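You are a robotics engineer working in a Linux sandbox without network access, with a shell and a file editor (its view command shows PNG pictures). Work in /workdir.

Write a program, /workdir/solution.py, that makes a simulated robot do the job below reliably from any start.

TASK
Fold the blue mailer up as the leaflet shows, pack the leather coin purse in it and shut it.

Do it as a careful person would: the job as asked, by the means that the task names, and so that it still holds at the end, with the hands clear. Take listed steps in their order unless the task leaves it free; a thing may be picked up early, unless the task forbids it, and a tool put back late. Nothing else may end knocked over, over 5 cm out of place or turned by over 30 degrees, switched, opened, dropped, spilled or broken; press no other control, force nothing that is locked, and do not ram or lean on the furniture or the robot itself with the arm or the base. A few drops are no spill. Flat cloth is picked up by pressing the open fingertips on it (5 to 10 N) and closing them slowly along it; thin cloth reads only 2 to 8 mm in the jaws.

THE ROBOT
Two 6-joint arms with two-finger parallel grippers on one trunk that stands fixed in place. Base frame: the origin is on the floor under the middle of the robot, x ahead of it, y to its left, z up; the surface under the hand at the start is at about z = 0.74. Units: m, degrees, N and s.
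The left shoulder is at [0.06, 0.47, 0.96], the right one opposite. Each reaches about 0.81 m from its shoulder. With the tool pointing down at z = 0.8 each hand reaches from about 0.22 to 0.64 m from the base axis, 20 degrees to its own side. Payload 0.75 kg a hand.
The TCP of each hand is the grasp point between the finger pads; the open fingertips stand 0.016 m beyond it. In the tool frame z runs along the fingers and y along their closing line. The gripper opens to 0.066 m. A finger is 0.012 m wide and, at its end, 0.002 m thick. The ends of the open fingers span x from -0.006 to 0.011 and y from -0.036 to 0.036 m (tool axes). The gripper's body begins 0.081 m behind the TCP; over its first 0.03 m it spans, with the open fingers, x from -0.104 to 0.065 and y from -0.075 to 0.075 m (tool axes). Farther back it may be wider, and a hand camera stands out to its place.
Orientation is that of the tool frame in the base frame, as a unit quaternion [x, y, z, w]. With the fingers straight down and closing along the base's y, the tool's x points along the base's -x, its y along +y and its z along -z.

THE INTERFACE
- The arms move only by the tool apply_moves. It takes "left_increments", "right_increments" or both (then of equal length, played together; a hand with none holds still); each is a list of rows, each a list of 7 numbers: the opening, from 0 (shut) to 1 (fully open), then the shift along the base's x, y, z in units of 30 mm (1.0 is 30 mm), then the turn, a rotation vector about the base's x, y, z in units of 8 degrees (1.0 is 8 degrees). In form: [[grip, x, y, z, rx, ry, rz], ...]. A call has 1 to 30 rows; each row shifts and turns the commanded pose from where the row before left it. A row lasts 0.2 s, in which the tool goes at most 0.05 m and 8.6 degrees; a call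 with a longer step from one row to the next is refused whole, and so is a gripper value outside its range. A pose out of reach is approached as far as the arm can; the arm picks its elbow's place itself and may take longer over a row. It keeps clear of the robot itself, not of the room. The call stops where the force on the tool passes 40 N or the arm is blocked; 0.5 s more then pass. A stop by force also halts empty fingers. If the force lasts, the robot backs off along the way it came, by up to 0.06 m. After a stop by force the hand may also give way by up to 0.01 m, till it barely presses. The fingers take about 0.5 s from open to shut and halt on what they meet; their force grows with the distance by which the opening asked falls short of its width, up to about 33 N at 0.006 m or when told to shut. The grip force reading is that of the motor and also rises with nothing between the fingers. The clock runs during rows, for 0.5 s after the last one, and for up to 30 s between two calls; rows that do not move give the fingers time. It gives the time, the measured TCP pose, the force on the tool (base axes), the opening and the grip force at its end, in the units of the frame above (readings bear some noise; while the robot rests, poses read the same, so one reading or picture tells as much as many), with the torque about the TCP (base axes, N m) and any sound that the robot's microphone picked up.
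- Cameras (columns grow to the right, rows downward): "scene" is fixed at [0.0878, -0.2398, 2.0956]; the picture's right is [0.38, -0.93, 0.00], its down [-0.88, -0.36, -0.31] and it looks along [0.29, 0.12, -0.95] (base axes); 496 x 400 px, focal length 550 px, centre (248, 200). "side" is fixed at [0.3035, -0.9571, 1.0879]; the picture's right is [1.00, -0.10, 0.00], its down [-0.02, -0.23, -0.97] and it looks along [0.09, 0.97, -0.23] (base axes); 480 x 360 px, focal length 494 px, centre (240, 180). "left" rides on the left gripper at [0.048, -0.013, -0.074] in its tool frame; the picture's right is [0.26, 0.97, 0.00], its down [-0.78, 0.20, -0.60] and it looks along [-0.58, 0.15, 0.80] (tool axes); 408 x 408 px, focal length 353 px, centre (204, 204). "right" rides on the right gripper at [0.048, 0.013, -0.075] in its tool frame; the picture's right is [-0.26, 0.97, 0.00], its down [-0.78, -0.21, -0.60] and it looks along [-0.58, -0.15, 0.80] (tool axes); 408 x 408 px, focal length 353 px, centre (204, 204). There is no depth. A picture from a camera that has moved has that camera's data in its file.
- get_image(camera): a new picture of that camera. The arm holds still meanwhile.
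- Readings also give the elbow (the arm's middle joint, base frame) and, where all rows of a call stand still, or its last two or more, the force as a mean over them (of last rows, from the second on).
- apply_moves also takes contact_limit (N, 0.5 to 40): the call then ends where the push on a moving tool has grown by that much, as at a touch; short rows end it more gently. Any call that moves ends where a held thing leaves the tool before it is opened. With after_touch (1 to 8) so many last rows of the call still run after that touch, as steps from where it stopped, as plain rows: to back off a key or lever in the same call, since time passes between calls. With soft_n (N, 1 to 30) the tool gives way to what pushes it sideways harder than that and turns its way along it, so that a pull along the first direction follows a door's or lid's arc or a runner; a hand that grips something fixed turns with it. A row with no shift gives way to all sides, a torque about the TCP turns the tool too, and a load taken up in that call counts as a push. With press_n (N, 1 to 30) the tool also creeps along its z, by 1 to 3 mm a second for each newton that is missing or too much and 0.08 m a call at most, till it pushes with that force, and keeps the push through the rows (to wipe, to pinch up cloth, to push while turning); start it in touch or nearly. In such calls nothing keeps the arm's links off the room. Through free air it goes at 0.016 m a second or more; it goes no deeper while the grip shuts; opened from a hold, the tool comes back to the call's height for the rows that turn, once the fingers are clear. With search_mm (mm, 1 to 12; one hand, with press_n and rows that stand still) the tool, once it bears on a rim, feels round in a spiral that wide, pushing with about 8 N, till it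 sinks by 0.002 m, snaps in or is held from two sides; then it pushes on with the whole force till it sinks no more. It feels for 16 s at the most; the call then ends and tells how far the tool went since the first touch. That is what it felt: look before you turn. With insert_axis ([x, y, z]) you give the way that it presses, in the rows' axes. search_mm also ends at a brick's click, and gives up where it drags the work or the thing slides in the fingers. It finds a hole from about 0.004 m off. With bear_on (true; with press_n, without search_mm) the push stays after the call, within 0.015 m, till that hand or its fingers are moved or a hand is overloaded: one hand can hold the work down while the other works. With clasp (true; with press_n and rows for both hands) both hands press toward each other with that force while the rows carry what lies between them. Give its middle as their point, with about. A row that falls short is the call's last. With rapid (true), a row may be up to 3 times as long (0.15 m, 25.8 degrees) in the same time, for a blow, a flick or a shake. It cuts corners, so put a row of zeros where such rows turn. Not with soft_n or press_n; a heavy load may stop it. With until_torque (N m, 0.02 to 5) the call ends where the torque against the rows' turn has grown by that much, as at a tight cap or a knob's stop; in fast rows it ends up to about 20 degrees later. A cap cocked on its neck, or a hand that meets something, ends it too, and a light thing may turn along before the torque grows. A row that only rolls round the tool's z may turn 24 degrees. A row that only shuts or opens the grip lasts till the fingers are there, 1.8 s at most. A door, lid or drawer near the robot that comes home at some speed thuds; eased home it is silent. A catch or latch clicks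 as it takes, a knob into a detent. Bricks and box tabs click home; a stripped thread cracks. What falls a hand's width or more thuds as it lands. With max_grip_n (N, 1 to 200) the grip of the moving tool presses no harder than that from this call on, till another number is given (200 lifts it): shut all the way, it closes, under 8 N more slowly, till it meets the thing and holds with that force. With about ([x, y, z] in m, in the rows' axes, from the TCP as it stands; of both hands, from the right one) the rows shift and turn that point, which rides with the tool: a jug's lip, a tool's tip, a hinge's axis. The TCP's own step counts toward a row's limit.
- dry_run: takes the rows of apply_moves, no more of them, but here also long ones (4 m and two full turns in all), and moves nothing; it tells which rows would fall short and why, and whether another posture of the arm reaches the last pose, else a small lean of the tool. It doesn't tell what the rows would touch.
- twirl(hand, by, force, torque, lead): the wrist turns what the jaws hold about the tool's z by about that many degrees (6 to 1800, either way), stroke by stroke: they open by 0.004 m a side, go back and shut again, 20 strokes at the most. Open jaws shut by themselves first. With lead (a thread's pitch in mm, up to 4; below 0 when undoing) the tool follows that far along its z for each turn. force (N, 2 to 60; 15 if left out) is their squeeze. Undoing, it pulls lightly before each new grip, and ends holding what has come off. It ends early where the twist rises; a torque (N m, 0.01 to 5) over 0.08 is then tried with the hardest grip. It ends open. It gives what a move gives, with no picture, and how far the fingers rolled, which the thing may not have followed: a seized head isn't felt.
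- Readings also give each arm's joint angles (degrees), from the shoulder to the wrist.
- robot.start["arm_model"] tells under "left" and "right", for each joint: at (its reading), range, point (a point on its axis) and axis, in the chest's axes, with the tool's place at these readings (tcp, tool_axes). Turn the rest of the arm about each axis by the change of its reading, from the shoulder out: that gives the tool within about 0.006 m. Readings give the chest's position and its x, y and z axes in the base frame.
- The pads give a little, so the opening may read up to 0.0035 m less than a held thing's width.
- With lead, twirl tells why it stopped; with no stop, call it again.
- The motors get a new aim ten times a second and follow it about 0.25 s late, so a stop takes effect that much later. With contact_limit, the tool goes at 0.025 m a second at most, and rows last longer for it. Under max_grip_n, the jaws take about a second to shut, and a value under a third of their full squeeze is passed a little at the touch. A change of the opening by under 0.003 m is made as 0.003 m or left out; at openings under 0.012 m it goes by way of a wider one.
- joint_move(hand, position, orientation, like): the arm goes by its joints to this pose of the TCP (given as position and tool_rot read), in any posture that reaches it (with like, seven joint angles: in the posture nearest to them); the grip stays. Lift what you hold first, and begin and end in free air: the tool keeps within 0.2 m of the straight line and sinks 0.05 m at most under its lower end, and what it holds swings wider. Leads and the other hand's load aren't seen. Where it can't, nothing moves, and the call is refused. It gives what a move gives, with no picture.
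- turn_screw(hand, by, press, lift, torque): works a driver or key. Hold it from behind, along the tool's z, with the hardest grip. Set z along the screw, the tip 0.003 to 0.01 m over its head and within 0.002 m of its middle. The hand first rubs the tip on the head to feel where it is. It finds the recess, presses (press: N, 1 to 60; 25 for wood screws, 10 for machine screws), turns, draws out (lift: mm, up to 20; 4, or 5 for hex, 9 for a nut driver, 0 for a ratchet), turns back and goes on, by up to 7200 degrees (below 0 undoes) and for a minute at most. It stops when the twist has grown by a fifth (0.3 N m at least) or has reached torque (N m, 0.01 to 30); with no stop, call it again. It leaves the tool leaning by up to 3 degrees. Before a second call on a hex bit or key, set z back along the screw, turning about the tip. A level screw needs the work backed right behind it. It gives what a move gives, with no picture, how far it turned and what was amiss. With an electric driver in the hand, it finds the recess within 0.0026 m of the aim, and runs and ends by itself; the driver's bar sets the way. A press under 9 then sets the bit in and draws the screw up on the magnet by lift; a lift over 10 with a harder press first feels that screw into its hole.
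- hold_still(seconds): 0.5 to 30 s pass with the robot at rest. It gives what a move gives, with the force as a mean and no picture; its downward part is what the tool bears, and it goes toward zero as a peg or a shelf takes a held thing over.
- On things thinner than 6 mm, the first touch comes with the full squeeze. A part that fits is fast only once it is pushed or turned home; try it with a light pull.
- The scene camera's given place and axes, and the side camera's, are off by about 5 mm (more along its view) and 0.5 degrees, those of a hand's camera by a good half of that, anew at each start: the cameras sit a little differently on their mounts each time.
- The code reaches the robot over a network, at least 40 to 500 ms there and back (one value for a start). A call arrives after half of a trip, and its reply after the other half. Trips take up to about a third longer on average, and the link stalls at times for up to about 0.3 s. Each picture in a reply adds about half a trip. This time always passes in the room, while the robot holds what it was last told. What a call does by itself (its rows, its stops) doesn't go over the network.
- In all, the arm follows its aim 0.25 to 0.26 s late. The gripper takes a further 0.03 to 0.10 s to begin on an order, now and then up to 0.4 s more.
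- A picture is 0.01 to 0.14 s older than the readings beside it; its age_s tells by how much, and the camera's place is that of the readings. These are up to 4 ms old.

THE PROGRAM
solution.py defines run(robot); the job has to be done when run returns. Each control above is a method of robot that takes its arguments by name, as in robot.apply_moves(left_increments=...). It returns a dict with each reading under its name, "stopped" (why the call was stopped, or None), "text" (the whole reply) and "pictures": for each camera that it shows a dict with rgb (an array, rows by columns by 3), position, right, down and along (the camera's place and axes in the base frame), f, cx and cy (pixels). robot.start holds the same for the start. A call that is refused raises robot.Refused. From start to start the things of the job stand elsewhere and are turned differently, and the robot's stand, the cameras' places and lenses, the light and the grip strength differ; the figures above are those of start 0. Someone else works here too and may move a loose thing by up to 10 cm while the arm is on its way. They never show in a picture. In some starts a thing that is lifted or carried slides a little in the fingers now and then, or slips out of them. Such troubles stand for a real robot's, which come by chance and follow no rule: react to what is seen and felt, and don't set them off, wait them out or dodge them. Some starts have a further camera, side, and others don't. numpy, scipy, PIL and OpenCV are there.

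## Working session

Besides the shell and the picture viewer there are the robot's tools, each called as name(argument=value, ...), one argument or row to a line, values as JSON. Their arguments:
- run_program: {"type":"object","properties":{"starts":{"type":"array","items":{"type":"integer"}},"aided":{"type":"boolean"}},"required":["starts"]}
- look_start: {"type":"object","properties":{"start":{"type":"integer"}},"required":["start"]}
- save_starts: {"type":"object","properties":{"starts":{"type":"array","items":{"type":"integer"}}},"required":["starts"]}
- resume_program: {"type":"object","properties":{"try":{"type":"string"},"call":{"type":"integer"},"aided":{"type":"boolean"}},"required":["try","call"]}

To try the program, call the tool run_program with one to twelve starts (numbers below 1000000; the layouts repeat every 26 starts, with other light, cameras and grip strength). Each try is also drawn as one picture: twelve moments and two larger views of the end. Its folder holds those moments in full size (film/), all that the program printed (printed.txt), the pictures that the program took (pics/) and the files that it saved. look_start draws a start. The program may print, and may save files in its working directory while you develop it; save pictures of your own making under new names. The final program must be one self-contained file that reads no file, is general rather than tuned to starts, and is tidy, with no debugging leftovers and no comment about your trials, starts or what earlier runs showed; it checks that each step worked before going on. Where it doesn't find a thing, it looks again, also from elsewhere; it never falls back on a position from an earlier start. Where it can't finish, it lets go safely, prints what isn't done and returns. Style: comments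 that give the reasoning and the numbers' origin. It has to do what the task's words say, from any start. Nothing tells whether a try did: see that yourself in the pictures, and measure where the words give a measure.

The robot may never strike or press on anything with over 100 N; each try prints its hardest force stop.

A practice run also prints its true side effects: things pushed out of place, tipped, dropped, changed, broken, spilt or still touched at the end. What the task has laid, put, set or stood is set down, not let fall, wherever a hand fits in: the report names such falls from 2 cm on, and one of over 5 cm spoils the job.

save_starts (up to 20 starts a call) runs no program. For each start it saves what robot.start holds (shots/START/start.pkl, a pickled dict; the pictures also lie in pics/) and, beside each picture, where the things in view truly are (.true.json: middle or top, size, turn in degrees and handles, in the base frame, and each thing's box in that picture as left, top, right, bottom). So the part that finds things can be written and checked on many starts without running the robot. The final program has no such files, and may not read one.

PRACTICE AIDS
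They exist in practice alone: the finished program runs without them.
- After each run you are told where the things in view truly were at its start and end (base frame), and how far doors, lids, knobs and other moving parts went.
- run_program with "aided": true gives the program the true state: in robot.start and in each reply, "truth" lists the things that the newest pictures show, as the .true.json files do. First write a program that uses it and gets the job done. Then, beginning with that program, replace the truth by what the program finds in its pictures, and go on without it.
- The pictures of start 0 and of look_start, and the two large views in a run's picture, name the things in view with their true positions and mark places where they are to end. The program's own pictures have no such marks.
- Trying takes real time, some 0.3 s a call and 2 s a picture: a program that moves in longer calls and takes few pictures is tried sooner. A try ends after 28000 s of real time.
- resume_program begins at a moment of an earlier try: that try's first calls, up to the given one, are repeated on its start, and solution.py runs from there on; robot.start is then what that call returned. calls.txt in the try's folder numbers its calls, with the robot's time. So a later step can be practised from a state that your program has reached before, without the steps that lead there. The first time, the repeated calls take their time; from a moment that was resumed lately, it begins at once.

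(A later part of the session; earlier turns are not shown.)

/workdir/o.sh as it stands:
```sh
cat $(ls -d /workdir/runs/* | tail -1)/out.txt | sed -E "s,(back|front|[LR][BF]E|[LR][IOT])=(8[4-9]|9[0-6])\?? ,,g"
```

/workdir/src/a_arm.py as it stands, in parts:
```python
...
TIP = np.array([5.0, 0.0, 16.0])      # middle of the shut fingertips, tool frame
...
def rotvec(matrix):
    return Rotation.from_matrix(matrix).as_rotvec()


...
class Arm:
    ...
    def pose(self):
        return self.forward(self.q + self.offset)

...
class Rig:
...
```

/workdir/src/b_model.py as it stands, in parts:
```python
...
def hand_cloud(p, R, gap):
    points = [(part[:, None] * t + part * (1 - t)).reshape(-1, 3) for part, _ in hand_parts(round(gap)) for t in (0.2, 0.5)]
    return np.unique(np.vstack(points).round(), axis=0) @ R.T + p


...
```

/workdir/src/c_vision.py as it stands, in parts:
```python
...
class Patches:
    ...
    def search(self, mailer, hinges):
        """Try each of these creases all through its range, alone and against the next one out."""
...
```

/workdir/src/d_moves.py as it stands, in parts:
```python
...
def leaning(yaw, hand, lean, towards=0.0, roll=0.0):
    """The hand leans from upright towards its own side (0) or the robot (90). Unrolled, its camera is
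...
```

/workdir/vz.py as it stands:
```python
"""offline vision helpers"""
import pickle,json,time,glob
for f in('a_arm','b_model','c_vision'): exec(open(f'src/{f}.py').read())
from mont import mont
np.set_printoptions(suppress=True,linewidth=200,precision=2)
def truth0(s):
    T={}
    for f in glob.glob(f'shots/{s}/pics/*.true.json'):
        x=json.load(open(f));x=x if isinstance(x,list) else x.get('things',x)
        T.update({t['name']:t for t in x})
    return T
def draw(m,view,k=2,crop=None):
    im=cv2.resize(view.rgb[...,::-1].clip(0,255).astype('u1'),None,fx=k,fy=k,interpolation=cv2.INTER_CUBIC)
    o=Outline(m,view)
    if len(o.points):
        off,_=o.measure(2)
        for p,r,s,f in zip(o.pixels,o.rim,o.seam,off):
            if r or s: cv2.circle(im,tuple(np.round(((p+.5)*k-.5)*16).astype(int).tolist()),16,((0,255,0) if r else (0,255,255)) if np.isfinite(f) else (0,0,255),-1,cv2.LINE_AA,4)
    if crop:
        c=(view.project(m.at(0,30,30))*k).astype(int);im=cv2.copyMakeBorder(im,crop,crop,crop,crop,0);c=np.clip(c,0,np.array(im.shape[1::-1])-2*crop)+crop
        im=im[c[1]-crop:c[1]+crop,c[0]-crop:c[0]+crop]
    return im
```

```bash
cd /workdir && sed -n 292,312p src/e_steps.py; head -40 runs/057_start20/out.txt | cut -c1-220
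```

```text
        rig.move(step=10, wait=10, left=[stop(a) for a in np.linspace(4, 40, 10)])
        self.note("tipped", "left")
        rig.move(step=10, left=[stop(a) for a in np.linspace(35, 18, 4)])
        self.rise("right", (0, 0, 25), (60, 0, 20))
        rig.move(step=10, left=[stop(a) for a in np.linspace(15, 0, 4)])
        rig.move(wait=3, left=[self.on_lid(gap=40)])
        rig.move(left=[self.on_lid(gap=40, back=70)])
        self.m.fold["front"] = rest_angle(40)

    def lift_front(self):
        self.hold("right", 20, -11, 42, -90)
        self.fold("left", "front", "front", (-38, -98.6), (-1, 0), 15, 76, 9, gap=40, dwell=3, load=4, late_roll=12)
        self.rise("right", (0, 0, 20))

    def front_wall(self):
        self.hold("right", 115, 5, 44)
        self.fold("left", "front", "front", (-30, -98.6), (-1, 0), 15, 140, 9, gap=0, dwell=20, load=4, late_roll=15)
        self.rise("right", (0, 0, 20))

    # -------- ears and side walls
    def ear(self, hand, wall, top=150):
49 gauged 20 [0.9 0.7 0.8 0.9 0.6 0.8 0.5 0.8 0.5 1.7 1.  1.6 0.7 0.7 0.8 0.9 0.5 0.5 1.2 0.8] 
50 places [320  40 320  40 400   0 400   0] [ 0.7 -0.1  0.  -0.7 -0.2 -2.1 -2.1 -1.3  1.7] [-0.8  0.5 -0.9  2.   1.6 -0.  -1.6  0.6  0.9]
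54 gauge -0.17239432295846768 [-1.3 -0.8  0. ]
54 look [0.4 0.1 0. ]  |  0.4s
54 ===== 0 the purse out of the way t=107
55 purse scene [ 468. -178. -130.] 0.40 
57 purse right [ 454. -198. -129.] 0.84 
58 purse scene [ 453. -199. -130.] 0.89 
59 purse right [ 454. -198. -130.] 0.83 
61 purse right [ 488. -232.  -45.] 0.05 
62 purse scene [ 436. -336. -120.] 0.00 
64 purse right [ 512. -241. -130.] 0.84 
66 purse right [ 512. -241. -130.] 0.60 
68 purse r at [292.4 154.1   8.9] err [-0.1  0.5 -1.1] F [-4.  7.  8.] w44.8  | 382 63 -94.5 
75 look [ 0.4 -0.   0. ]  |  0.4s
76 purse scene [ 535. -297. -105.] 0.00 
78 purse right [ 499. -339.  -90.] 0.80 
78 ===== 1 the lid off the table t=141
82 slid l at [-125.8  -87.6    2.1] err [ 0.  -0.5  1.1] F [ 4. 11.  1.] w0.0  | 328 42 -90.8 
82 slid r at [184.5 -63.2   2. ] err [ 1.3 -0.5  1. ] F [-9. 10.  2.] w0.0  | 328 42 -90.8 
87 look [ 0.4  0.2 -0. ]  |  0.5s
90 hold r at [-43.  -20.9   3.5] err [-3.  -0.9  2.5] F [-7.  3. 20.] w0.0  | 328 43 -90.8 
92 look [ 0.   0.1 -0.1]  |  0.3s
96 engaged l at [-74.9 157.1   5.2] err [-1.8 -0.6  1.7] F [ 1. 13. -3.] w65.9  | 328 43 -90.8 
97 peeled l at [-73.9 135.9  77.3] err [-0.9 -1.2  0.6] F [ 4. 16. -4.] w65.9 back=22 LW=5 lid=14 | 327 42 -91.0 
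102 look [ 0.3  0.3 -0.1]  | back=3 1.6s
106 engaged l at [-73.8 163.1   4.2] err [-0.7  5.4  5.3] F [-1. 15. 14.] w65.9  | 327 42 -91.0 
107 peeled l at [-72.1 136.4  73.2] err [ 0.9 -1.2  1. ] F [ 7. 16. -4.] w65.9 back=23 LW=3 lid=13 | 327 42 -91.0 
112 look [ 0.1  0.1 -0.1]  | back=5 2.0s
114 under l at [-79.5 159.6  18.8] err [-0.3  3.3  2.7] F [ 6. 20. -7.] w65.9 back=4 | 327 42 -90.9 
115 folded l at [-79.9  43.9 130.7] err [-0.8  1.7  1.4] F [ 7. 13. -3.] w65.9 back=4 | 327 42 -91.0 
116 folded l at [-79.9  43.9 130.7] err [-0.8  1.7  1.4] F [ 7. 13. -3.] w65.9 back=4 | 327 42 -91.0 
121 look [ 0.3  0.2 -0.1]  | back=4 2.3s
123 under l at [-78.9 159.8  19.2] err [0.2 1.5 3.5] F [ 7. 21. -7.] w65.9 back=4 | 327 42 -90.9 
124 folded l at [-77.8  44.5 135.2] err [1.4 0.7 1. ] F [ 7. 12. -4.] w65.9 back=4 | 327 42 -90.9 
125 folded l at [-77.8  44.5 135.2] err [1.4 0.7 1. ] F [ 7. 12. -4.] w65.9 back=4 | 327 42 -90.9 
130 look [ 0.4  0.1 -0.1]  | back=4 2.3s
132 under l at [-80.1 159.9  18.4] err [-0.9  1.6  2.6] F [ 6. 20. -7.] w65.9 back=4 | 327 42 -90.9 
133 folded l at [-78.8  44.8 136.1] err [0.3 0.6 2. ] F [ 7. 12. -2.] w65.9 back=4 | 327 42 -90.9 
134 folded l at [-78.8  44.8 136.1] err [0.3 0.6 2. ] F [ 7. 12. -2.] w65.9 back=4 | 327 42 -90.9 
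```

```bash
cd /workdir && grep -n "def lift_lid" -A22 bak/d_steps_old.py; grep -n "def fold" -A45 bak/d_steps_old.py | head -80; cat dry.py t5.py | head -80
```

```text
145:    def fold(self, hand, hinge, panel, edge, lean_to, lean, top, overlap, gap=OPEN, dwell=0, bends={}, load=0, late_roll=0):
146-        """Fold a flap whose edge is already off the table, with a pad that reaches under that edge."""
147-        rig, m = self.rig, self.m
148-        rest = m.fold[hinge]
149-        inward = -m.frame()[0] @ (*PANELS[hinge][2], 0)
150-        overlap = min(overlap, m.at(*edge, -1, panel)[2] - TABLE - 1)
151-        def stop(angle, off=0.0):
152-            folds = {hinge: angle, **{name: m.fold[name] + np.clip(angle - rest, 0, most) for name, most in bends.items()}}
153-            frame = m.frame(panel, folds)[0]
154-            slope = sum(folds.values())
155-            roll = np.interp(slope, (50, 80), (20, late_roll))
156-            R, corner = self.scoop(inward, lean_to, lean, roll, gap)
157-            down = max(slope, 90 - roll + (0 if gap else np.degrees(np.arctan(0.47 / cosd(lean)))))
158-            tip = m.at(*edge, -1, panel, folds) + overlap * (cosd(down) * inward - sind(down) * UP)
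159-            push = 0 if off else load * np.clip((angle - rest) / 12, 0, 1)
160-            return tip + (0.7 - off) * inward - corner, R, gap, push * unit(frame[:, 2] + 0.5 * cosd(min(slope, 90)) * inward)
161-        # One straight approach, 5 mm clear of the edge, lets no joint turn back just before the touch.
162-        under, R = stop(rest)[:2]
163-        beside = m.at(*edge, -1, panel) - 5 * inward - self.scoop(inward, lean_to, lean, 20, gap)[1]
164-        if not gap:
165-            under, beside = stop(rest, 6)[0], stop(rest, 6)[0] + overlap * UP
166-        self.go(**{hand: (beside + 15 * unit(beside - under), R, gap)})
167-        rig.move(step=5, **{hand: [(under,)]})
168-        self.note("under", hand)
169-        rig.move(step=12, **{hand: [stop(a) for a in np.arange(rest + 3, top, 4)] + [stop(top)]})
170-        self.note("folded", hand)
171-        if dwell:
172-            rig.robot.hold_still(seconds=dwell)
173-            self.note("folded", hand)
174-        back = max(rest, 0.62 * (top - 13))
175-        rig.move(**{hand: [stop(a, 1) for a in np.linspace(top - 5, back, 5)] + [stop(back, 5)]})
176-        p, R = self.arm[hand].goal()
177-        rig.move(**{hand: [(p - (overlap + 25) * R[:, 2],)]})
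178-
179-    def on_lid(self, folds=None, gap=0, back=0.0):
180-        """The left hand's pinch on the lid, across the left wing."""
181-        frame = self.m.frame("lid", folds)[0]
182-        R = axes(frame @ (sind(65), -cosd(65), 0), frame[:, 0])
183-        return self.m.at(-66, 158, 0, "lid", folds) - back * R[:, 2], R, gap
184-
185-    def pinch_lid(self):
186-        self.go(left=self.on_lid(gap=40, back=70))
187-        self.rig.move(wait=1, left=[self.on_lid(gap=40)])
188-        self.rig.move(wait=4, left=[self.on_lid()])
189-        self.note("pinched", "left")
190-
"""design-time dry run: executes Job steps on a fake rig"""
import pickle
exec(open('vz.py').read());exec(open('src/d_moves.py').read());exec(open('src/e_steps.py').read())
class FakeRobot:
    Refused=ZeroDivisionError
    def __init__(s,st): s.start=st
    def hold_still(s,**k): pass
class FakeRig(Rig):
    def __init__(s,st): super().__init__(FakeRobot(st));s.log=[]
    def jump(s,h,*a): s.arm[h].exact=True
    def move(s,step=20.,wait=0,grip=None,**stops):
        paths={h:s.path(h,v,step) for h,v in stops.items()}
        for k in range(max(map(len,paths.values()))):
            for h,p in paths.items():
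                a=s.arm[h];t=p[min(k,len(p)-1)];a.row(*t);a.q=a.aim.copy();a.width=48
            s.log.append({h:(*s.arm[h].goal(),s.arm[h].gap,np.degrees(s.arm[h].aim),h in paths) for h in HANDS})
class D(Job):
    def __init__(s,n):
        st=pickle.load(open(f'shots/{n}/start.pkl','rb'));Job.__init__(s,FakeRobot(st));s.rig=FakeRig(st);s.arm=s.rig.arm;T=truth0(n)
        b,p=T['blue mailer'],T['leather coin purse'];s.m=Mailer(*np.array(b['centre'][:2])*1000,b['yaw']);s.purse=np.r_[np.array(p['centre'][:2])*1000,p['yaw']]
        s.leaflet=leaflet_foot(View(st['pictures']['scene'],np.eye(4)))
    def view(s,c): return None
    def update(s,v): return 0
    def survey(s): s.aside()
    def spot_purse(s,*a): return s.purse
    def draw_purse(s): Job.draw_purse(s);s.purse=s.purse+75*np.r_[unit(np.array([60,-470])-s.purse[:2]),0];print('(drawn)',end='')
    def note(s,*a): pass
    def report(s,tag):
        L=s.rig.log;s.rig.log=[];txt=''
        if not L: return ''
        leaf=np.vstack([s.leaflet+(0.72*z,0,z) for z in range(0,260,8)])
        hh=min(clearance(hand_cloud(*r['left'][:3]),r['right'][0]+0,*r['right'][1:3]) if 0 else hhc(r) for r in L[::3])
        if hh<15: txt+=f' hh{hh:.0f}'
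        for h in HANDS:
            M=[r[h] for r in L if r[h][4]]
            if not M: continue
            Q=np.array([r[3] for r in M]);w=0
            for q in Q[::2]: s.arm[h].forward(np.radians(q),True);w=max(w,np.linalg.norm(s.arm[h].joints[4]-s.arm[h].joints[1]))
            lc=min(part_room(leaf,*r[:3]) for r in M[::2]);pl=min(np.maximum(c[:,0]-PLATE[0],c[:,2]-PLATE[1]).min() for c in (hand_cloud(*r[:3]) for r in M[::3]))
            if Q[:,4].min()<15: txt+=f' {h[0]}q5 {Q[:,4].min():.0f}'
            if abs(Q[:,[3,5]]).max()>170: txt+=f' {h[0]}q46 {abs(Q[:,[3,5]]).max():.0f}'
            if w>583: txt+=f' {h[0]}w{w:.0f}'
            if lc<15: txt+=f' {h[0]}leaf{lc:.0f}'
            if pl<5: txt+=f' {h[0]}plate{pl:.0f}'
        return f' [{tag}:{txt}]' if txt else ''
def part_room(cloud,p,R,gap):
    local=(cloud-p)@R
    return min((local@f[:,:3].T+f[:,3]).max(1).min() for _,f in hand_parts(round(gap)))
def hhc(r): return part_room(hand_cloud(*r['left'][:3]),*r['right'][:3])
exec(open('dry.py').read())
import sys
for n in map(int,sys.argv[1:]):
    j=D(n);j.prepare();out=f'{n} {np.round(j.places).ravel()}'+j.report('aside')
    try:
        for h in ():
            V=j.viewpoints(h,10);out+=f' v{len(V)}'
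            for p in V: j.go(**{h:p})
            j.aside()
        out+=j.report('cal');j.look()
        j.park_purse();out+=j.report('park');j.look()
        j.bring(*j.places[0]);out+=j.report('slide')
        j.lift_lid();out+=j.report('lift');j.look()
        j.bring(*j.places[1]);j.back_wall();out+=j.report('back');j.look();j.bring(*j.places[2]);out+=j.report('slide2')
        j.crease_front();out+=j.report('crease');j.look();j.lift_front();out+=j.report('lf');j.look();j.front_wall();out+=j.report('fw');j.look()
        j.bring(*j.places[3]);out+=j.report('slide3')
        for h in HANDS: j.ears(h);out+=j.report('ears'+h[0]);j.look()
        for h in HANDS: j.m.fold[h+' outer']=6;j.side_wall(h);out+=j.report('side'+h[0]);j.look()
        j.m.fold.update(back=90,front=90);j.crease_tuck();out+=j.report('tuck');j.look()
        for h in HANDS: j.wing(h);out+=j.report('wing'+h[0]);j.look()
        j.open_lid();out+=j.report('open');j.look();j.pack();out+=j.report('pack');j.look();j.shut();out+=j.report('shut')
    except Failed as e: out+=' FAILED '+str(e)
    print(out,flush=True)
```

```bash
cd /workdir && for r in 20 3 13; do echo == $r; grep -n "under\|folded\|peeled\|=====\|MISHAP\|FAILED" runs/057_start$r/out.txt | awk 'NR>2' | cut -c1-150 | grep -v "=====" | awk '{k=$2; if (k=="folded" && prev=="folded") {prev="";next}; prev=k; print}' | head -26; done; ls runs/039* | head -30; grep -n "under\|folded\|peeled" runs/039*/out.txt | cut -c1-170 | head -12
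```

```text
== 20
25:97 peeled l at [-73.9 135.9  77.3] err [-0.9 -1.2  0.6] F [ 4. 16. -4.] w65.9 back=22 LW=5 lid=14 | 327 42 -91.0 
28:107 peeled l at [-72.1 136.4  73.2] err [ 0.9 -1.2  1. ] F [ 7. 16. -4.] w65.9 back=23 LW=3 lid=13 | 327 42 -91.0 
30:114 under l at [-79.5 159.6  18.8] err [-0.3  3.3  2.7] F [ 6. 20. -7.] w65.9 back=4 | 327 42 -90.9 
31:115 folded l at [-79.9  43.9 130.7] err [-0.8  1.7  1.4] F [ 7. 13. -3.] w65.9 back=4 | 327 42 -91.0 
34:123 under l at [-78.9 159.8  19.2] err [0.2 1.5 3.5] F [ 7. 21. -7.] w65.9 back=4 | 327 42 -90.9 
35:124 folded l at [-77.8  44.5 135.2] err [1.4 0.7 1. ] F [ 7. 12. -4.] w65.9 back=4 | 327 42 -90.9 
38:132 under l at [-80.1 159.9  18.4] err [-0.9  1.6  2.6] F [ 6. 20. -7.] w65.9 back=4 | 327 42 -90.9 
39:133 folded l at [-78.8  44.8 136.1] err [0.3 0.6 2. ] F [ 7. 12. -2.] w65.9 back=4 | 327 42 -90.9 
45:151 under l at [-79.7 159.5  19.3] err [-0.6  1.8  3.4] F [ 7. 20. -7.] w65.9 back=4 | 325 38 -90.8 
46:152 folded l at [-79.3  44.8 133.1] err [-0.1 -0.2  0.6] F [ 6. 12. -4.] w65.9 back=4 | 325 38 -90.7 
49:160 under l at [-78.5 161.   18.4] err [0.6 2.6 2.7] F [ 7. 19. -7.] w65.9 back=4 | 325 38 -90.7 
50:161 folded l at [-78.3  45.  136.7] err [0.8 0.8 2.3] F [ 7. 13. -3.] w65.9 back=4 | 325 38 -90.6 
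53:169 under l at [-79.1 160.3  17.5] err [0.1 1.9 1.8] F [ 7. 18. -8.] w65.9 back=3 | 325 38 -90.6 
54:170 folded l at [-78.4  46.1 135.3] err [0.7 1.6 1.1] F [ 7. 12. -3.] w65.9 back=4 | 325 38 -90.6 
57:178 under l at [-79.3 160.2  19. ] err [-0.2  2.   3.2] F [ 7. 19. -7.] w65.9 back=4 | 325 38 -90.6 
58:179 folded l at [-78.4  45.4 134.7] err [0.8 0.9 0.9] F [ 6. 11. -3.] w65.9 back=4 | 325 38 -90.6 
61:187 under l at [-79.2 160.3  16.8] err [-0.   2.1  1. ] F [ 6. 19. -8.] w65.9 back=3 | 325 38 -90.6 
62:188 folded l at [-78.7  45.7 135.5] err [0.5 1.1 1.7] F [ 6. 12. -4.] w65.9 back=4 | 325 38 -90.6 
68:206 under l at [-78.6 159.9  18.2] err [0.5 2.3 2.4] F [ 7. 20. -8.] w65.9 back=4 | 322 34 -90.5 
69:207 folded l at [-78.5  45.3 133.9] err [0.6 0.4 1.5] F [ 6. 12. -4.] w65.9 back=4 | 322 34 -90.5 
72:215 under l at [-79.1 161.4  18.2] err [0.1 2.9 2.5] F [ 6. 19. -7.] w65.9 back=4 | 322 34 -90.5 
73:216 folded l at [-79.1  46.1 136.1] err [0.1 1.7 1.7] F [ 7. 11. -3.] w65.9 back=4 | 322 34 -90.5 
76:224 under l at [-80.4 159.4  19. ] err [-1.3  1.2  3.3] F [ 7. 19. -6.] w65.9 back=4 | 322 34 -90.5 
77:225 folded l at [-78.4  45.7 134.8] err [0.7 0.9 1. ] F [ 8. 12. -4.] w65.9 back=5 | 322 34 -90.5 
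80:233 under l at [-79.  160.1  18.8] err [0.1 2.5 3. ] F [ 7. 19. -7.] w65.9 back=4 | 322 34 -90.6 
81:234 folded l at [-77.9  45.8 133.6] err [1.3 1.  1.4] F [ 7. 12. -4.] w65.9 back=4 | 322 34 -90.5 
== 3
28:106 peeled l at [-74.3 136.8  78.3] err [-1.2  0.4  0.6] F [ 5. 19. -4.] w66.0 back=23 LW=5 lid=14 | 375 76 -90.9 
31:116 peeled l at [-72.9 137.4  74.7] err [ 0.2 -0.2  1.2] F [ 5. 19. -4.] w66.0 back=24 LW=4 lid=13 | 375 76 -91.0 
33:123 under l at [-81.1 160.4  20.6] err [-1.9  4.2  4. ] F [ 6. 26. -7.] w66.0 back=5 | 375 76 -91.0 
34:124 folded l at [-79.8  42.3 129.4] err [-0.6  0.3  0.1] F [ 6. 14. -2.] w66.0 back=5 | 375 76 -91.0 
37:132 under l at [-80.2 161.1  19.2] err [-1.   3.8  3.3] F [ 6. 26. -7.] w66.0 back=4 | 375 76 -90.9 
38:133 folded l at [-78.7  44.  132.1] err [0.4 0.6 0.7] F [ 5. 13. -3.] w66.0 back=5 | 375 76 -90.9 
41:141 under l at [-79.7 161.8  18. ] err [-0.5  3.8  2.3] F [ 6. 25. -7.] w66.0 back=4 | 375 76 -90.9 
42:142 folded l at [-79.1  45.  133. ] err [ 0.1  1.6 -0.3] F [ 6. 15. -4.] w66.0 back=4 | 375 76 -90.9 
48:160 under l at [-79.7 161.5  18. ] err [-0.6  3.9  2.2] F [ 7. 25. -8.] w66.0 back=4 | 373 73 -90.8 
49:161 folded l at [-79.2  44.5 132.4] err [-0.   0.5 -0. ] F [ 6. 13. -4.] w66.0 back=4 | 373 73 -90.7 
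52:169 under l at [-79.6 161.6  19.2] err [-0.5  3.2  3.5] F [ 6. 24. -7.] w66.0 back=4 | 373 73 -90.7 
53:170 folded l at [-78.9  44.9 135.5] err [0.2 1.5 1.2] F [ 5. 13. -4.] w66.0 back=4 | 372 73 -90.7 
56:178 under l at [-79.7 161.4  17.9] err [-0.5  3.   2.1] F [ 7. 25. -8.] w66.0 back=4 | 372 73 -90.7 
57:179 folded l at [-78.6  46.  135.2] err [0.6 2.  1. ] F [ 5. 13. -5.] w66.0 back=4 | 372 73 -90.7 
60:187 under l at [-79.9 161.6  17.7] err [-0.7  3.3  2. ] F [ 8. 25. -7.] w66.0 back=4 | 372 72 -90.7 
61:188 folded l at [-79.4  46.6 134.2] err [-0.3  2.6  0. ] F [ 6. 13. -3.] w66.0 back=5 | 372 72 -90.7 
64:196 under l at [-79.5 161.8  16.8] err [-0.3  3.6  1.1] F [ 6. 24. -8.] w66.0 back=4 | 372 72 -90.7 
65:197 folded l at [-78.9  45.8 134.2] err [0.3 1.8 0.4] F [ 6. 13. -3.] w66.0 back=5 | 372 72 -90.7 
71:215 under l at [-79.9 161.2  18.7] err [-0.8  3.7  2.9] F [ 7. 23. -7.] w66.0 back=4 | 370 69 -90.5 
72:216 folded l at [-78.2  45.  132.5] err [1.  1.  0.3] F [ 6. 13. -3.] w66.0 back=4 | 370 69 -90.5 
75:224 under l at [-80.4 161.   17.9] err [-1.2  2.7  2.1] F [ 7. 24. -8.] w66.0 back=4 | 370 69 -90.4 
76:225 folded l at [-79.4  44.5 134.3] err [-0.2  1.   0.1] F [ 6. 13. -4.] w66.0 back=4 | 370 69 -90.4 
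79:233 under l at [-79.5 161.6  16.9] err [-0.3  3.3  1.2] F [ 7. 24. -8.] w66.0 back=4 | 370 68 -90.3 
80:234 folded l at [-78.8  45.  135.2] err [0.4 0.8 0.9] F [ 5. 13. -3.] w66.0 back=4 | 369 68 -90.4 
83:242 under l at [-79.3 161.7  18.2] err [-0.1  3.3  2.5] F [ 7. 23. -7.] w66.0 back=4 | 370 68 -90.4 
84:243 folded l at [-79.   45.  134.7] err [0.2 1.  0.3] F [ 6. 12. -3.] w66.0 back=5 | 369 68 -90.4 
== 13
25:100 peeled l at [-74.8 136.4  76.7] err [-1.7 -0.2 -0.4] F [ 4. 16. -5.] w66.1 back=22 LW=5 lid=15 | 331 41 -88.7 
27:107 under l at [-79.6 160.9  16.5] err [-0.5  2.2  0.8] F [ 5. 18. -7.] w66.1 back=3 | 331 41 -88.7 
28:108 folded l at [-78.5  43.  135.4] err [ 0.6 -0.2  0.3] F [ 7. 11. -4.] w65.9 back=3 | 331 41 -88.7 
32:119 peeled l at [-73.4 136.5  74.6] err [-0.4 -1.1 -1.2] F [ 4. 14. -5.] w66.1 back=24 LW=4 lid=14 | 331 41 -88.7 
34:126 under l at [-80.  160.6  17.8] err [-0.9  3.4  1.9] F [ 6. 18. -6.] w66.1 back=4 | 331 41 -88.7 
35:127 folded l at [-79.5  45.1 130.4] err [-0.3  0.3 -1. ] F [ 7. 12. -4.] w65.9 back=4 | 331 41 -88.7 
38:135 under l at [-79.4 160.4  18.5] err [-0.3  2.1  2.8] F [ 6. 19. -7.] w66.1 back=4 | 331 41 -88.7 
39:136 folded l at [-78.6  44.9 133.6] err [ 0.5 -0.3 -0.4] F [ 6. 10. -3.] w65.9 back=4 | 331 41 -88.7 
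45:154 under l at [-79.3 160.5  17.5] err [-0.2  2.6  1.7] F [ 6. 17. -7.] w66.1 back=4 | 330 40 -88.6 
46:155 folded l at [-78.7  44.4 132.1] err [ 0.4 -0.7 -0.9] F [ 6. 11. -4.] w65.9 back=4 | 330 40 -88.6 
49:163 under l at [-79.9 160.5  17.5] err [-0.8  2.   1.8] F [ 7. 18. -7.] w66.1 back=4 | 330 40 -88.6 
50:164 folded l at [-79.7  44.5 134.3] err [-0.6 -1.  -0.3] F [ 6. 11. -4.] w65.9 back=4 | 330 40 -88.6 
53:172 under l at [-80.1 160.7  17.3] err [-1.   2.4  1.6] F [ 7. 18. -8.] w66.1 back=4 | 330 40 -88.6 
54:173 folded l at [-79.3  45.7 133.9] err [-0.1 -0.1 -0.2] F [ 7. 11. -5.] w65.9 back=4 | 330 40 -88.6 
57:181 under l at [-79.4 160.9  18. ] err [-0.3  2.3  2.3] F [ 6. 18. -6.] w66.1 back=4 | 330 40 -88.6 
58:182 folded l at [-78.2  45.6 135.1] err [ 0.9 -0.6  0.4] F [ 6.  9. -5.] w65.9 back=4 | 330 40 -88.6 
61:190 under l at [-79.1 160.8  17.5] err [-0.   2.3  1.8] F [ 7. 17. -8.] w66.1 back=4 | 330 40 -88.7 
62:191 folded l at [-79.   45.8 133.4] err [ 0.1  0.4 -1.2] F [ 6. 10. -6.] w65.9 back=4 | 330 40 -88.7 
68:209 under l at [-80.6 160.2  17.8] err [-1.5  2.5  2. ] F [ 7. 18. -7.] w66.1 back=4 | 329 38 -88.5 
69:210 folded l at [-78.4  45.1 131.8] err [ 0.7 -0.5 -0.8] F [ 6. 10. -5.] w65.9 back=4 | 329 38 -88.5 
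72:218 under l at [-80.5 160.   17.2] err [-1.4  1.7  1.4] F [ 7. 16. -7.] w66.1 back=4 | 329 37 -88.5 
73:219 folded l at [-78.6  45.8 133.5] err [ 0.6 -0.1 -0.4] F [ 5. 11. -4.] w65.9 back=4 | 329 37 -88.5 
76:227 under l at [-79.2 160.8  16.7] err [-0.1  2.3  1. ] F [ 6. 17. -6.] w66.1 back=4 | 329 37 -88.5 
77:228 folded l at [-79.   46.4 134.6] err [0.1 0.8 0.2] F [ 7. 10. -4.] w65.9 back=4 | 329 37 -88.5 
80:236 under l at [-79.5 160.8  17. ] err [-0.3  2.3  1.3] F [ 6. 18. -7.] w66.1 back=4 | 329 37 -88.5 
81:237 folded l at [-79.2  45.5 133.9] err [-0.1  0.2 -0.4] F [ 7. 11. -4.] w65.9 back=4 | 329 37 -88.5 
calls.txt
film
film.png
log.pkl
out.txt
pics
printed.txt
solution.py
state125.pkl
state144.pkl
state71.pkl
state78.pkl
state94.pkl
3:26 peeled l at [-75.2 136.5  79.4] err [-2.1  0.1  0.3] F [ 6. 18. -3.] w66 back=22 LW=4 lid=14 | 351 11 -92.2 
5:33 under l at [-80.8 164.2  22.7] err [-1.6  5.8  7. ] F [12. 28. -6.] w66 back=6 | 350 11 -92.2 
6:34 folded l at [-79.9  41.8 135.9] err [-0.7 -0.9  1.2] F [ 7. 13. -3.] w66 back=4 | 350 11 -92.2 
7:35 folded l at [-79.9  41.8 135.9] err [-0.7 -0.9  1.2] F [ 7. 13. -3.] w66 back=4 | 350 11 -92.2 
10:42 peeled l at [-73.3 138.1  74.1] err [-0.2  0.4  1.2] F [ 7. 18. -4.] w66 back=23 LW=3 lid=13 | 350 11 -92.2 
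12:49 under l at [-79.1 163.5  25.4] err [0.1 7.3 8.7] F [10. 27. -6.] w66 back=7 | 350 11 -92.2 
13:50 folded l at [-79.6  45.8 131.1] err [-0.5  4.6  1.8] F [ 8. 13. -3.] w66 back=72 lid=11 | 350 11 -92.2 
14:51 folded l at [-79.6  45.8 131.1] err [-0.5  4.6  1.8] F [ 8. 13. -3.] w66 back=73 lid=10 | 350 11 -92.0 
17:62 under l at [-69.4 178.4  63.9] err [-1.2  3.4  7.5] F [13. 29. -6.] w0 back=35 | 348 7 -91.9 
18:64 folded l at [-66.4 -41.7  65.4] err [1.8 2.  2.9] F [0. 3. 6.] w0 back=35? LBE=-4 lid=13 RBE=-4 | 348 7 -91.9 
19:65 folded l at [-66.4 -41.7  65.4] err [1.8 2.  2.9] F [0. 3. 6.] w0 back=35? LBE=-9 lid=12 RBE=-9 | 348 7 -91.9 
30:103 under l at [-34.  -76.2  13.7] err [-0.8 -1.9 -1.2] F [-10.  -6.   4.] w40 back=79 front=19 | 393 4 -90.8 
```

```bash
cd /workdir && cat mont.py; ls runs/057_start20/pics | sed -n 1,400p | grep -E "^(11[3-6])" ; python3 - <<'E'
import pickle
L=[]
with open('runs/057_start20/log.pkl','rb') as f:
    while True:
        try: L.append(pickle.load(f))
        except EOFError: break
for n,name,kw,r in L[1:]:
    if 112<=n<=116: print(n,name,list(r.get('pictures',{}).keys()), {k:len(v) for k,v in kw.items() if isinstance(v,list)})
E
```

```text
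import sys,cv2,numpy as np
def mont(files,out,cols=4,scale=1.0,labels=None):
    ims=[cv2.imread(f) if isinstance(f,str) else f for f in files]
    ims=[cv2.resize(i,None,fx=scale,fy=scale,interpolation=cv2.INTER_CUBIC if scale>1 else cv2.INTER_AREA) for i in ims if i is not None]
    h=max(i.shape[0] for i in ims);w=max(i.shape[1] for i in ims)
    rows=(len(ims)+cols-1)//cols
    M=np.zeros((rows*h,cols*w,3),np.uint8)
    for k,i in enumerate(ims):
        r,c=divmod(k,cols);M[r*h:r*h+i.shape[0],c*w:c*w+i.shape[1]]=i
        if labels: cv2.putText(M,str(labels[k]),(c*w+4,r*h+16),0,0.5,(0,255,255),1)
    cv2.imwrite(out,M)
if __name__=='__main__':
    import os
    mont(sys.argv[4:],sys.argv[1],int(sys.argv[2]),float(sys.argv[3]),[os.path.basename(f)[:-4] for f in sys.argv[4:]])
112 get_image ['left'] {}
113 apply_moves [] {'left_increments': 10}
114 apply_moves [] {'left_increments': 6}
115 apply_moves [] {'left_increments': 21}
116 hold_still [] {}
```

```bash
cd /workdir && cat > e30.py <<'E'

def run(robot):
    rig = Rig(robot); out = open('out.txt', 'w'); arm = rig.arm['right']; first = True
    for name, args in (('rail', (0, 0, 0)), ('rail42', (42, 0, 0)), ('rail42-20', (42, -20, 0)), ('cam', (0, 0, 90)), ('bracket', (0, 0, -90)), ('bracket42', (42, 0, -90))):
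        for y, z in ((80, 745), (-100, 745), (-220, 745), (0, 850)):
            R = leaning(-90, 'right', *args); p = np.array([320., y, z])
            p0, R0 = arm.pose()
            shift, spin = (p - R @ TIP) - (p0 - R0 @ TIP), np.degrees(rotvec(R @ R0.T))
            rows = [[0.0, *(shift / 30), *(spin / 8)]] + [[0.0, -7 / 30, 0, 0, 0, 0, 0]] * 29
            try: t = robot.dry_run(right_increments=[[float(v) for v in r] for r in rows])['text']
            except robot.Refused as e: t = 'REF ' + str(e)
            if first: print(t[:700], file=out); first = False
            k = re.search(r'[Rr]ows? (\d+)', t)
            k = int(k[1]) if k else 99
            x = 320 - 7 * (k - 1)
            print(name, y, z, 'row', k, 'x', x, 'cloud min x %.0f' % hand_cloud(np.array([x, y, z]), R, 0)[:, 0].min(), 'body' in t, file=out, flush=True)
E
cat src/a_arm.py src/b_model.py src/c_vision.py src/d_moves.py e30.py > solution.py
```

```text
(no output)
```

run_program(
  starts=[8],
)

```text
start 8: the program ran to its end; ended at 2 s after 24 calls; force stops 0; side effects: none; picture: runs/058_start8/film.png
truly, at the start (base frame, m): blue mailer middle [0.266, 0.067, 0.741], turned -118.0 degrees; leather coin purse middle [0.379, -0.189, 0.752], turned 18.0 degrees; blue mailer inside top [0.269, 0.065, 0.742], turned -118.0 degrees; blue mailer left back ear middle [0.38, 0.127, 0.741], turned to 0.0 degrees (shut 90.0, open 0.0); blue mailer left wall top middle [0.33, 0.189, 0.741], turned to -0.0 degrees (shut 90.0, open 0.0); blue mailer left inner wall middle [0.342, 0.212, 0.741], turned to 0.0 degrees (shut 90.0, open 0.0); blue mailer left outer wall middle [0.317, 0.165, 0.741], turned to -0.0 degrees (shut 90.0, open 0.0); blue mailer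 left lid wing middle [0.443, 0.081, 0.741], turned to 0.0 degrees (shut 90.0, open 0.0); blue mailer left front ear middle [0.25, 0.195, 0.741], turned to -0.0 degrees (shut 90.0, open 0.0); blue mailer back wall middle [0.332, 0.032, 0.741], turned to -0.0 degrees (shut 90.0, open 0.0); blue mailer lid middle [0.398, -0.002, 0.741], turned to -0.0 degrees (shut 90.0, open 0.0); blue mailer front wall middle [0.2, 0.101, 0.741], turned to 0.0 degrees (shut 90.0, open 0.0); blue mailer right lid wing middle [0.355, -0.086, 0.741], turned to 0.0 degrees (shut 90.0, open 0.0); blue mailer tuck flap middle [0.46, -0.035, 0.741], turned to -0.0 degrees (shut 90.0, open 0.0); blue mailer right back ear middle [0.282, -0.061, 0.741], turned to 0.0 degrees (shut 90.0, open 0.0); mailer leaflet middle [0.638, -0.001, 0.873], turned -79.0 degrees
truly, at the end (base frame, m): blue mailer middle [0.266, 0.067, 0.741], turned -118.0 degrees; leather coin purse middle [0.379, -0.189, 0.752], turned 18.0 degrees; blue mailer inside top [0.269, 0.065, 0.742], turned -118.0 degrees; blue mailer left back ear middle [0.38, 0.127, 0.741], turned to 0.0 degrees (shut 90.0, open 0.0); blue mailer left wall top middle [0.33, 0.189, 0.741], turned to -0.0 degrees (shut 90.0, open 0.0); blue mailer left inner wall middle [0.342, 0.212, 0.741], turned to 0.0 degrees (shut 90.0, open 0.0); blue mailer left outer wall middle [0.317, 0.165, 0.741], turned to -0.0 degrees (shut 90.0, open 0.0); blue mailer left lid wing middle [0.443, 0.081, 0.741], turned to 0.0 degrees (shut 90.0, open 0.0); blue mailer left front ear middle [0.25, 0.195, 0.741], turned to -0.0 degrees (shut 90.0, open 0.0); blue mailer back wall middle [0.332, 0.032, 0.741], turned to -0.0 degrees (shut 90.0, open 0.0); blue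 mailer lid middle [0.398, -0.002, 0.741], turned to -0.0 degrees (shut 90.0, open 0.0); blue mailer front wall middle [0.2, 0.101, 0.741], turned to 0.0 degrees (shut 90.0, open 0.0); blue mailer right lid wing middle [0.355, -0.086, 0.741], turned to 0.0 degrees (shut 90.0, open 0.0); blue mailer tuck flap middle [0.46, -0.035, 0.741], turned to -0.0 degrees (shut 90.0, open 0.0); blue mailer right back ear middle [0.282, -0.061, 0.741], turned to 0.0 degrees (shut 90.0, open 0.0); mailer leaflet middle [0.638, -0.001, 0.873], turned -79.0 degrees
truly, parts that move: blue mailer left back ear turns from 90 (shut) to 0 (open) degrees: 0 at the start, 0 to 0 on the way, 0 at the end; blue mailer left wall top turns from 90 (shut) to 0 (open) degrees: -0 at the start, -0 to -0 on the way, -0 at the end; blue mailer left inner wall turns from 90 (shut) to 0 (open) degrees: 0 at the start, 0 to 0 on the way, 0 at the end; blue mailer left outer wall turns from 90 (shut) to 0 (open) degrees: -0 at the start, -0 to -0 on the way, -0 at the end; blue mailer left lid wing turns from 90 (shut) to 0 (open) degrees: 0 at the start, 0 to 0 on the way, 0 at the end; blue mailer left front ear turns from 90 (shut) to 0 (open) degrees: -0 at the start, -0 to -0 on the way, -0 at the end; blue mailer back wall turns from 90 (shut) to 0 (open) degrees: -0 at the start, -0 to -0 on the way, -0 at the end; blue mailer lid turns from 90 (shut) to 0 (open) degrees: -0 at the start, -0 to -0 on the way, -0 at the end
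```

```bash
cd /workdir && sh o.sh
```

```text
right hand would fall short: row 1, 2, 3, 14, 15, 16, 17, 18, 19, 20, 21, 22, 23, 24, 25, 26, 27, 28, 29, 30 (row 1: joint 2 at its end (1 is at the shoulder); short by 0.018 m and 4.0 degrees; no clear posture reaches the last pose from here)
rail 80 745 row 1 x 320 cloud min x 245 False
rail -100 745 row 14 x 229 cloud min x 154 True
rail -220 745 row 14 x 229 cloud min x 154 True
rail 0 850 row 99 x -366 cloud min x -441 False
rail42 80 745 row 12 x 243 cloud min x 168 True
rail42 -100 745 row 12 x 243 cloud min x 168 True
rail42 -220 745 row 12 x 243 cloud min x 168 True
rail42 0 850 row 99 x -366 cloud min x -441 False
rail42-20 80 745 row 15 x 222 cloud min x 162 True
rail42-20 -100 745 row 15 x 222 cloud min x 162 True
rail42-20 -220 745 row 15 x 222 cloud min x 162 True
rail42-20 0 850 row 99 x -366 cloud min x -426 False
cam 80 745 row 1 x 320 cloud min x 260 False
cam -100 745 row 19 x 194 cloud min x 134 True
cam -220 745 row 19 x 194 cloud min x 134 True
cam 0 850 row 99 x -366 cloud min x -426 False
bracket 80 745 row 1 x 320 cloud min x 211 False
bracket -100 745 row 18 x 201 cloud min x 92 True
bracket -220 745 row 18 x 201 cloud min x 92 True
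bracket 0 850 row 99 x -366 cloud min x -475 False
bracket42 80 745 row 6 x 285 cloud min x 176 False
bracket42 -100 745 row 1 x 320 cloud min x 211 False
bracket42 -220 745 row 1 x 320 cloud min x 211 False
bracket42 0 850 row 21 x 180 cloud min x 71 True
```

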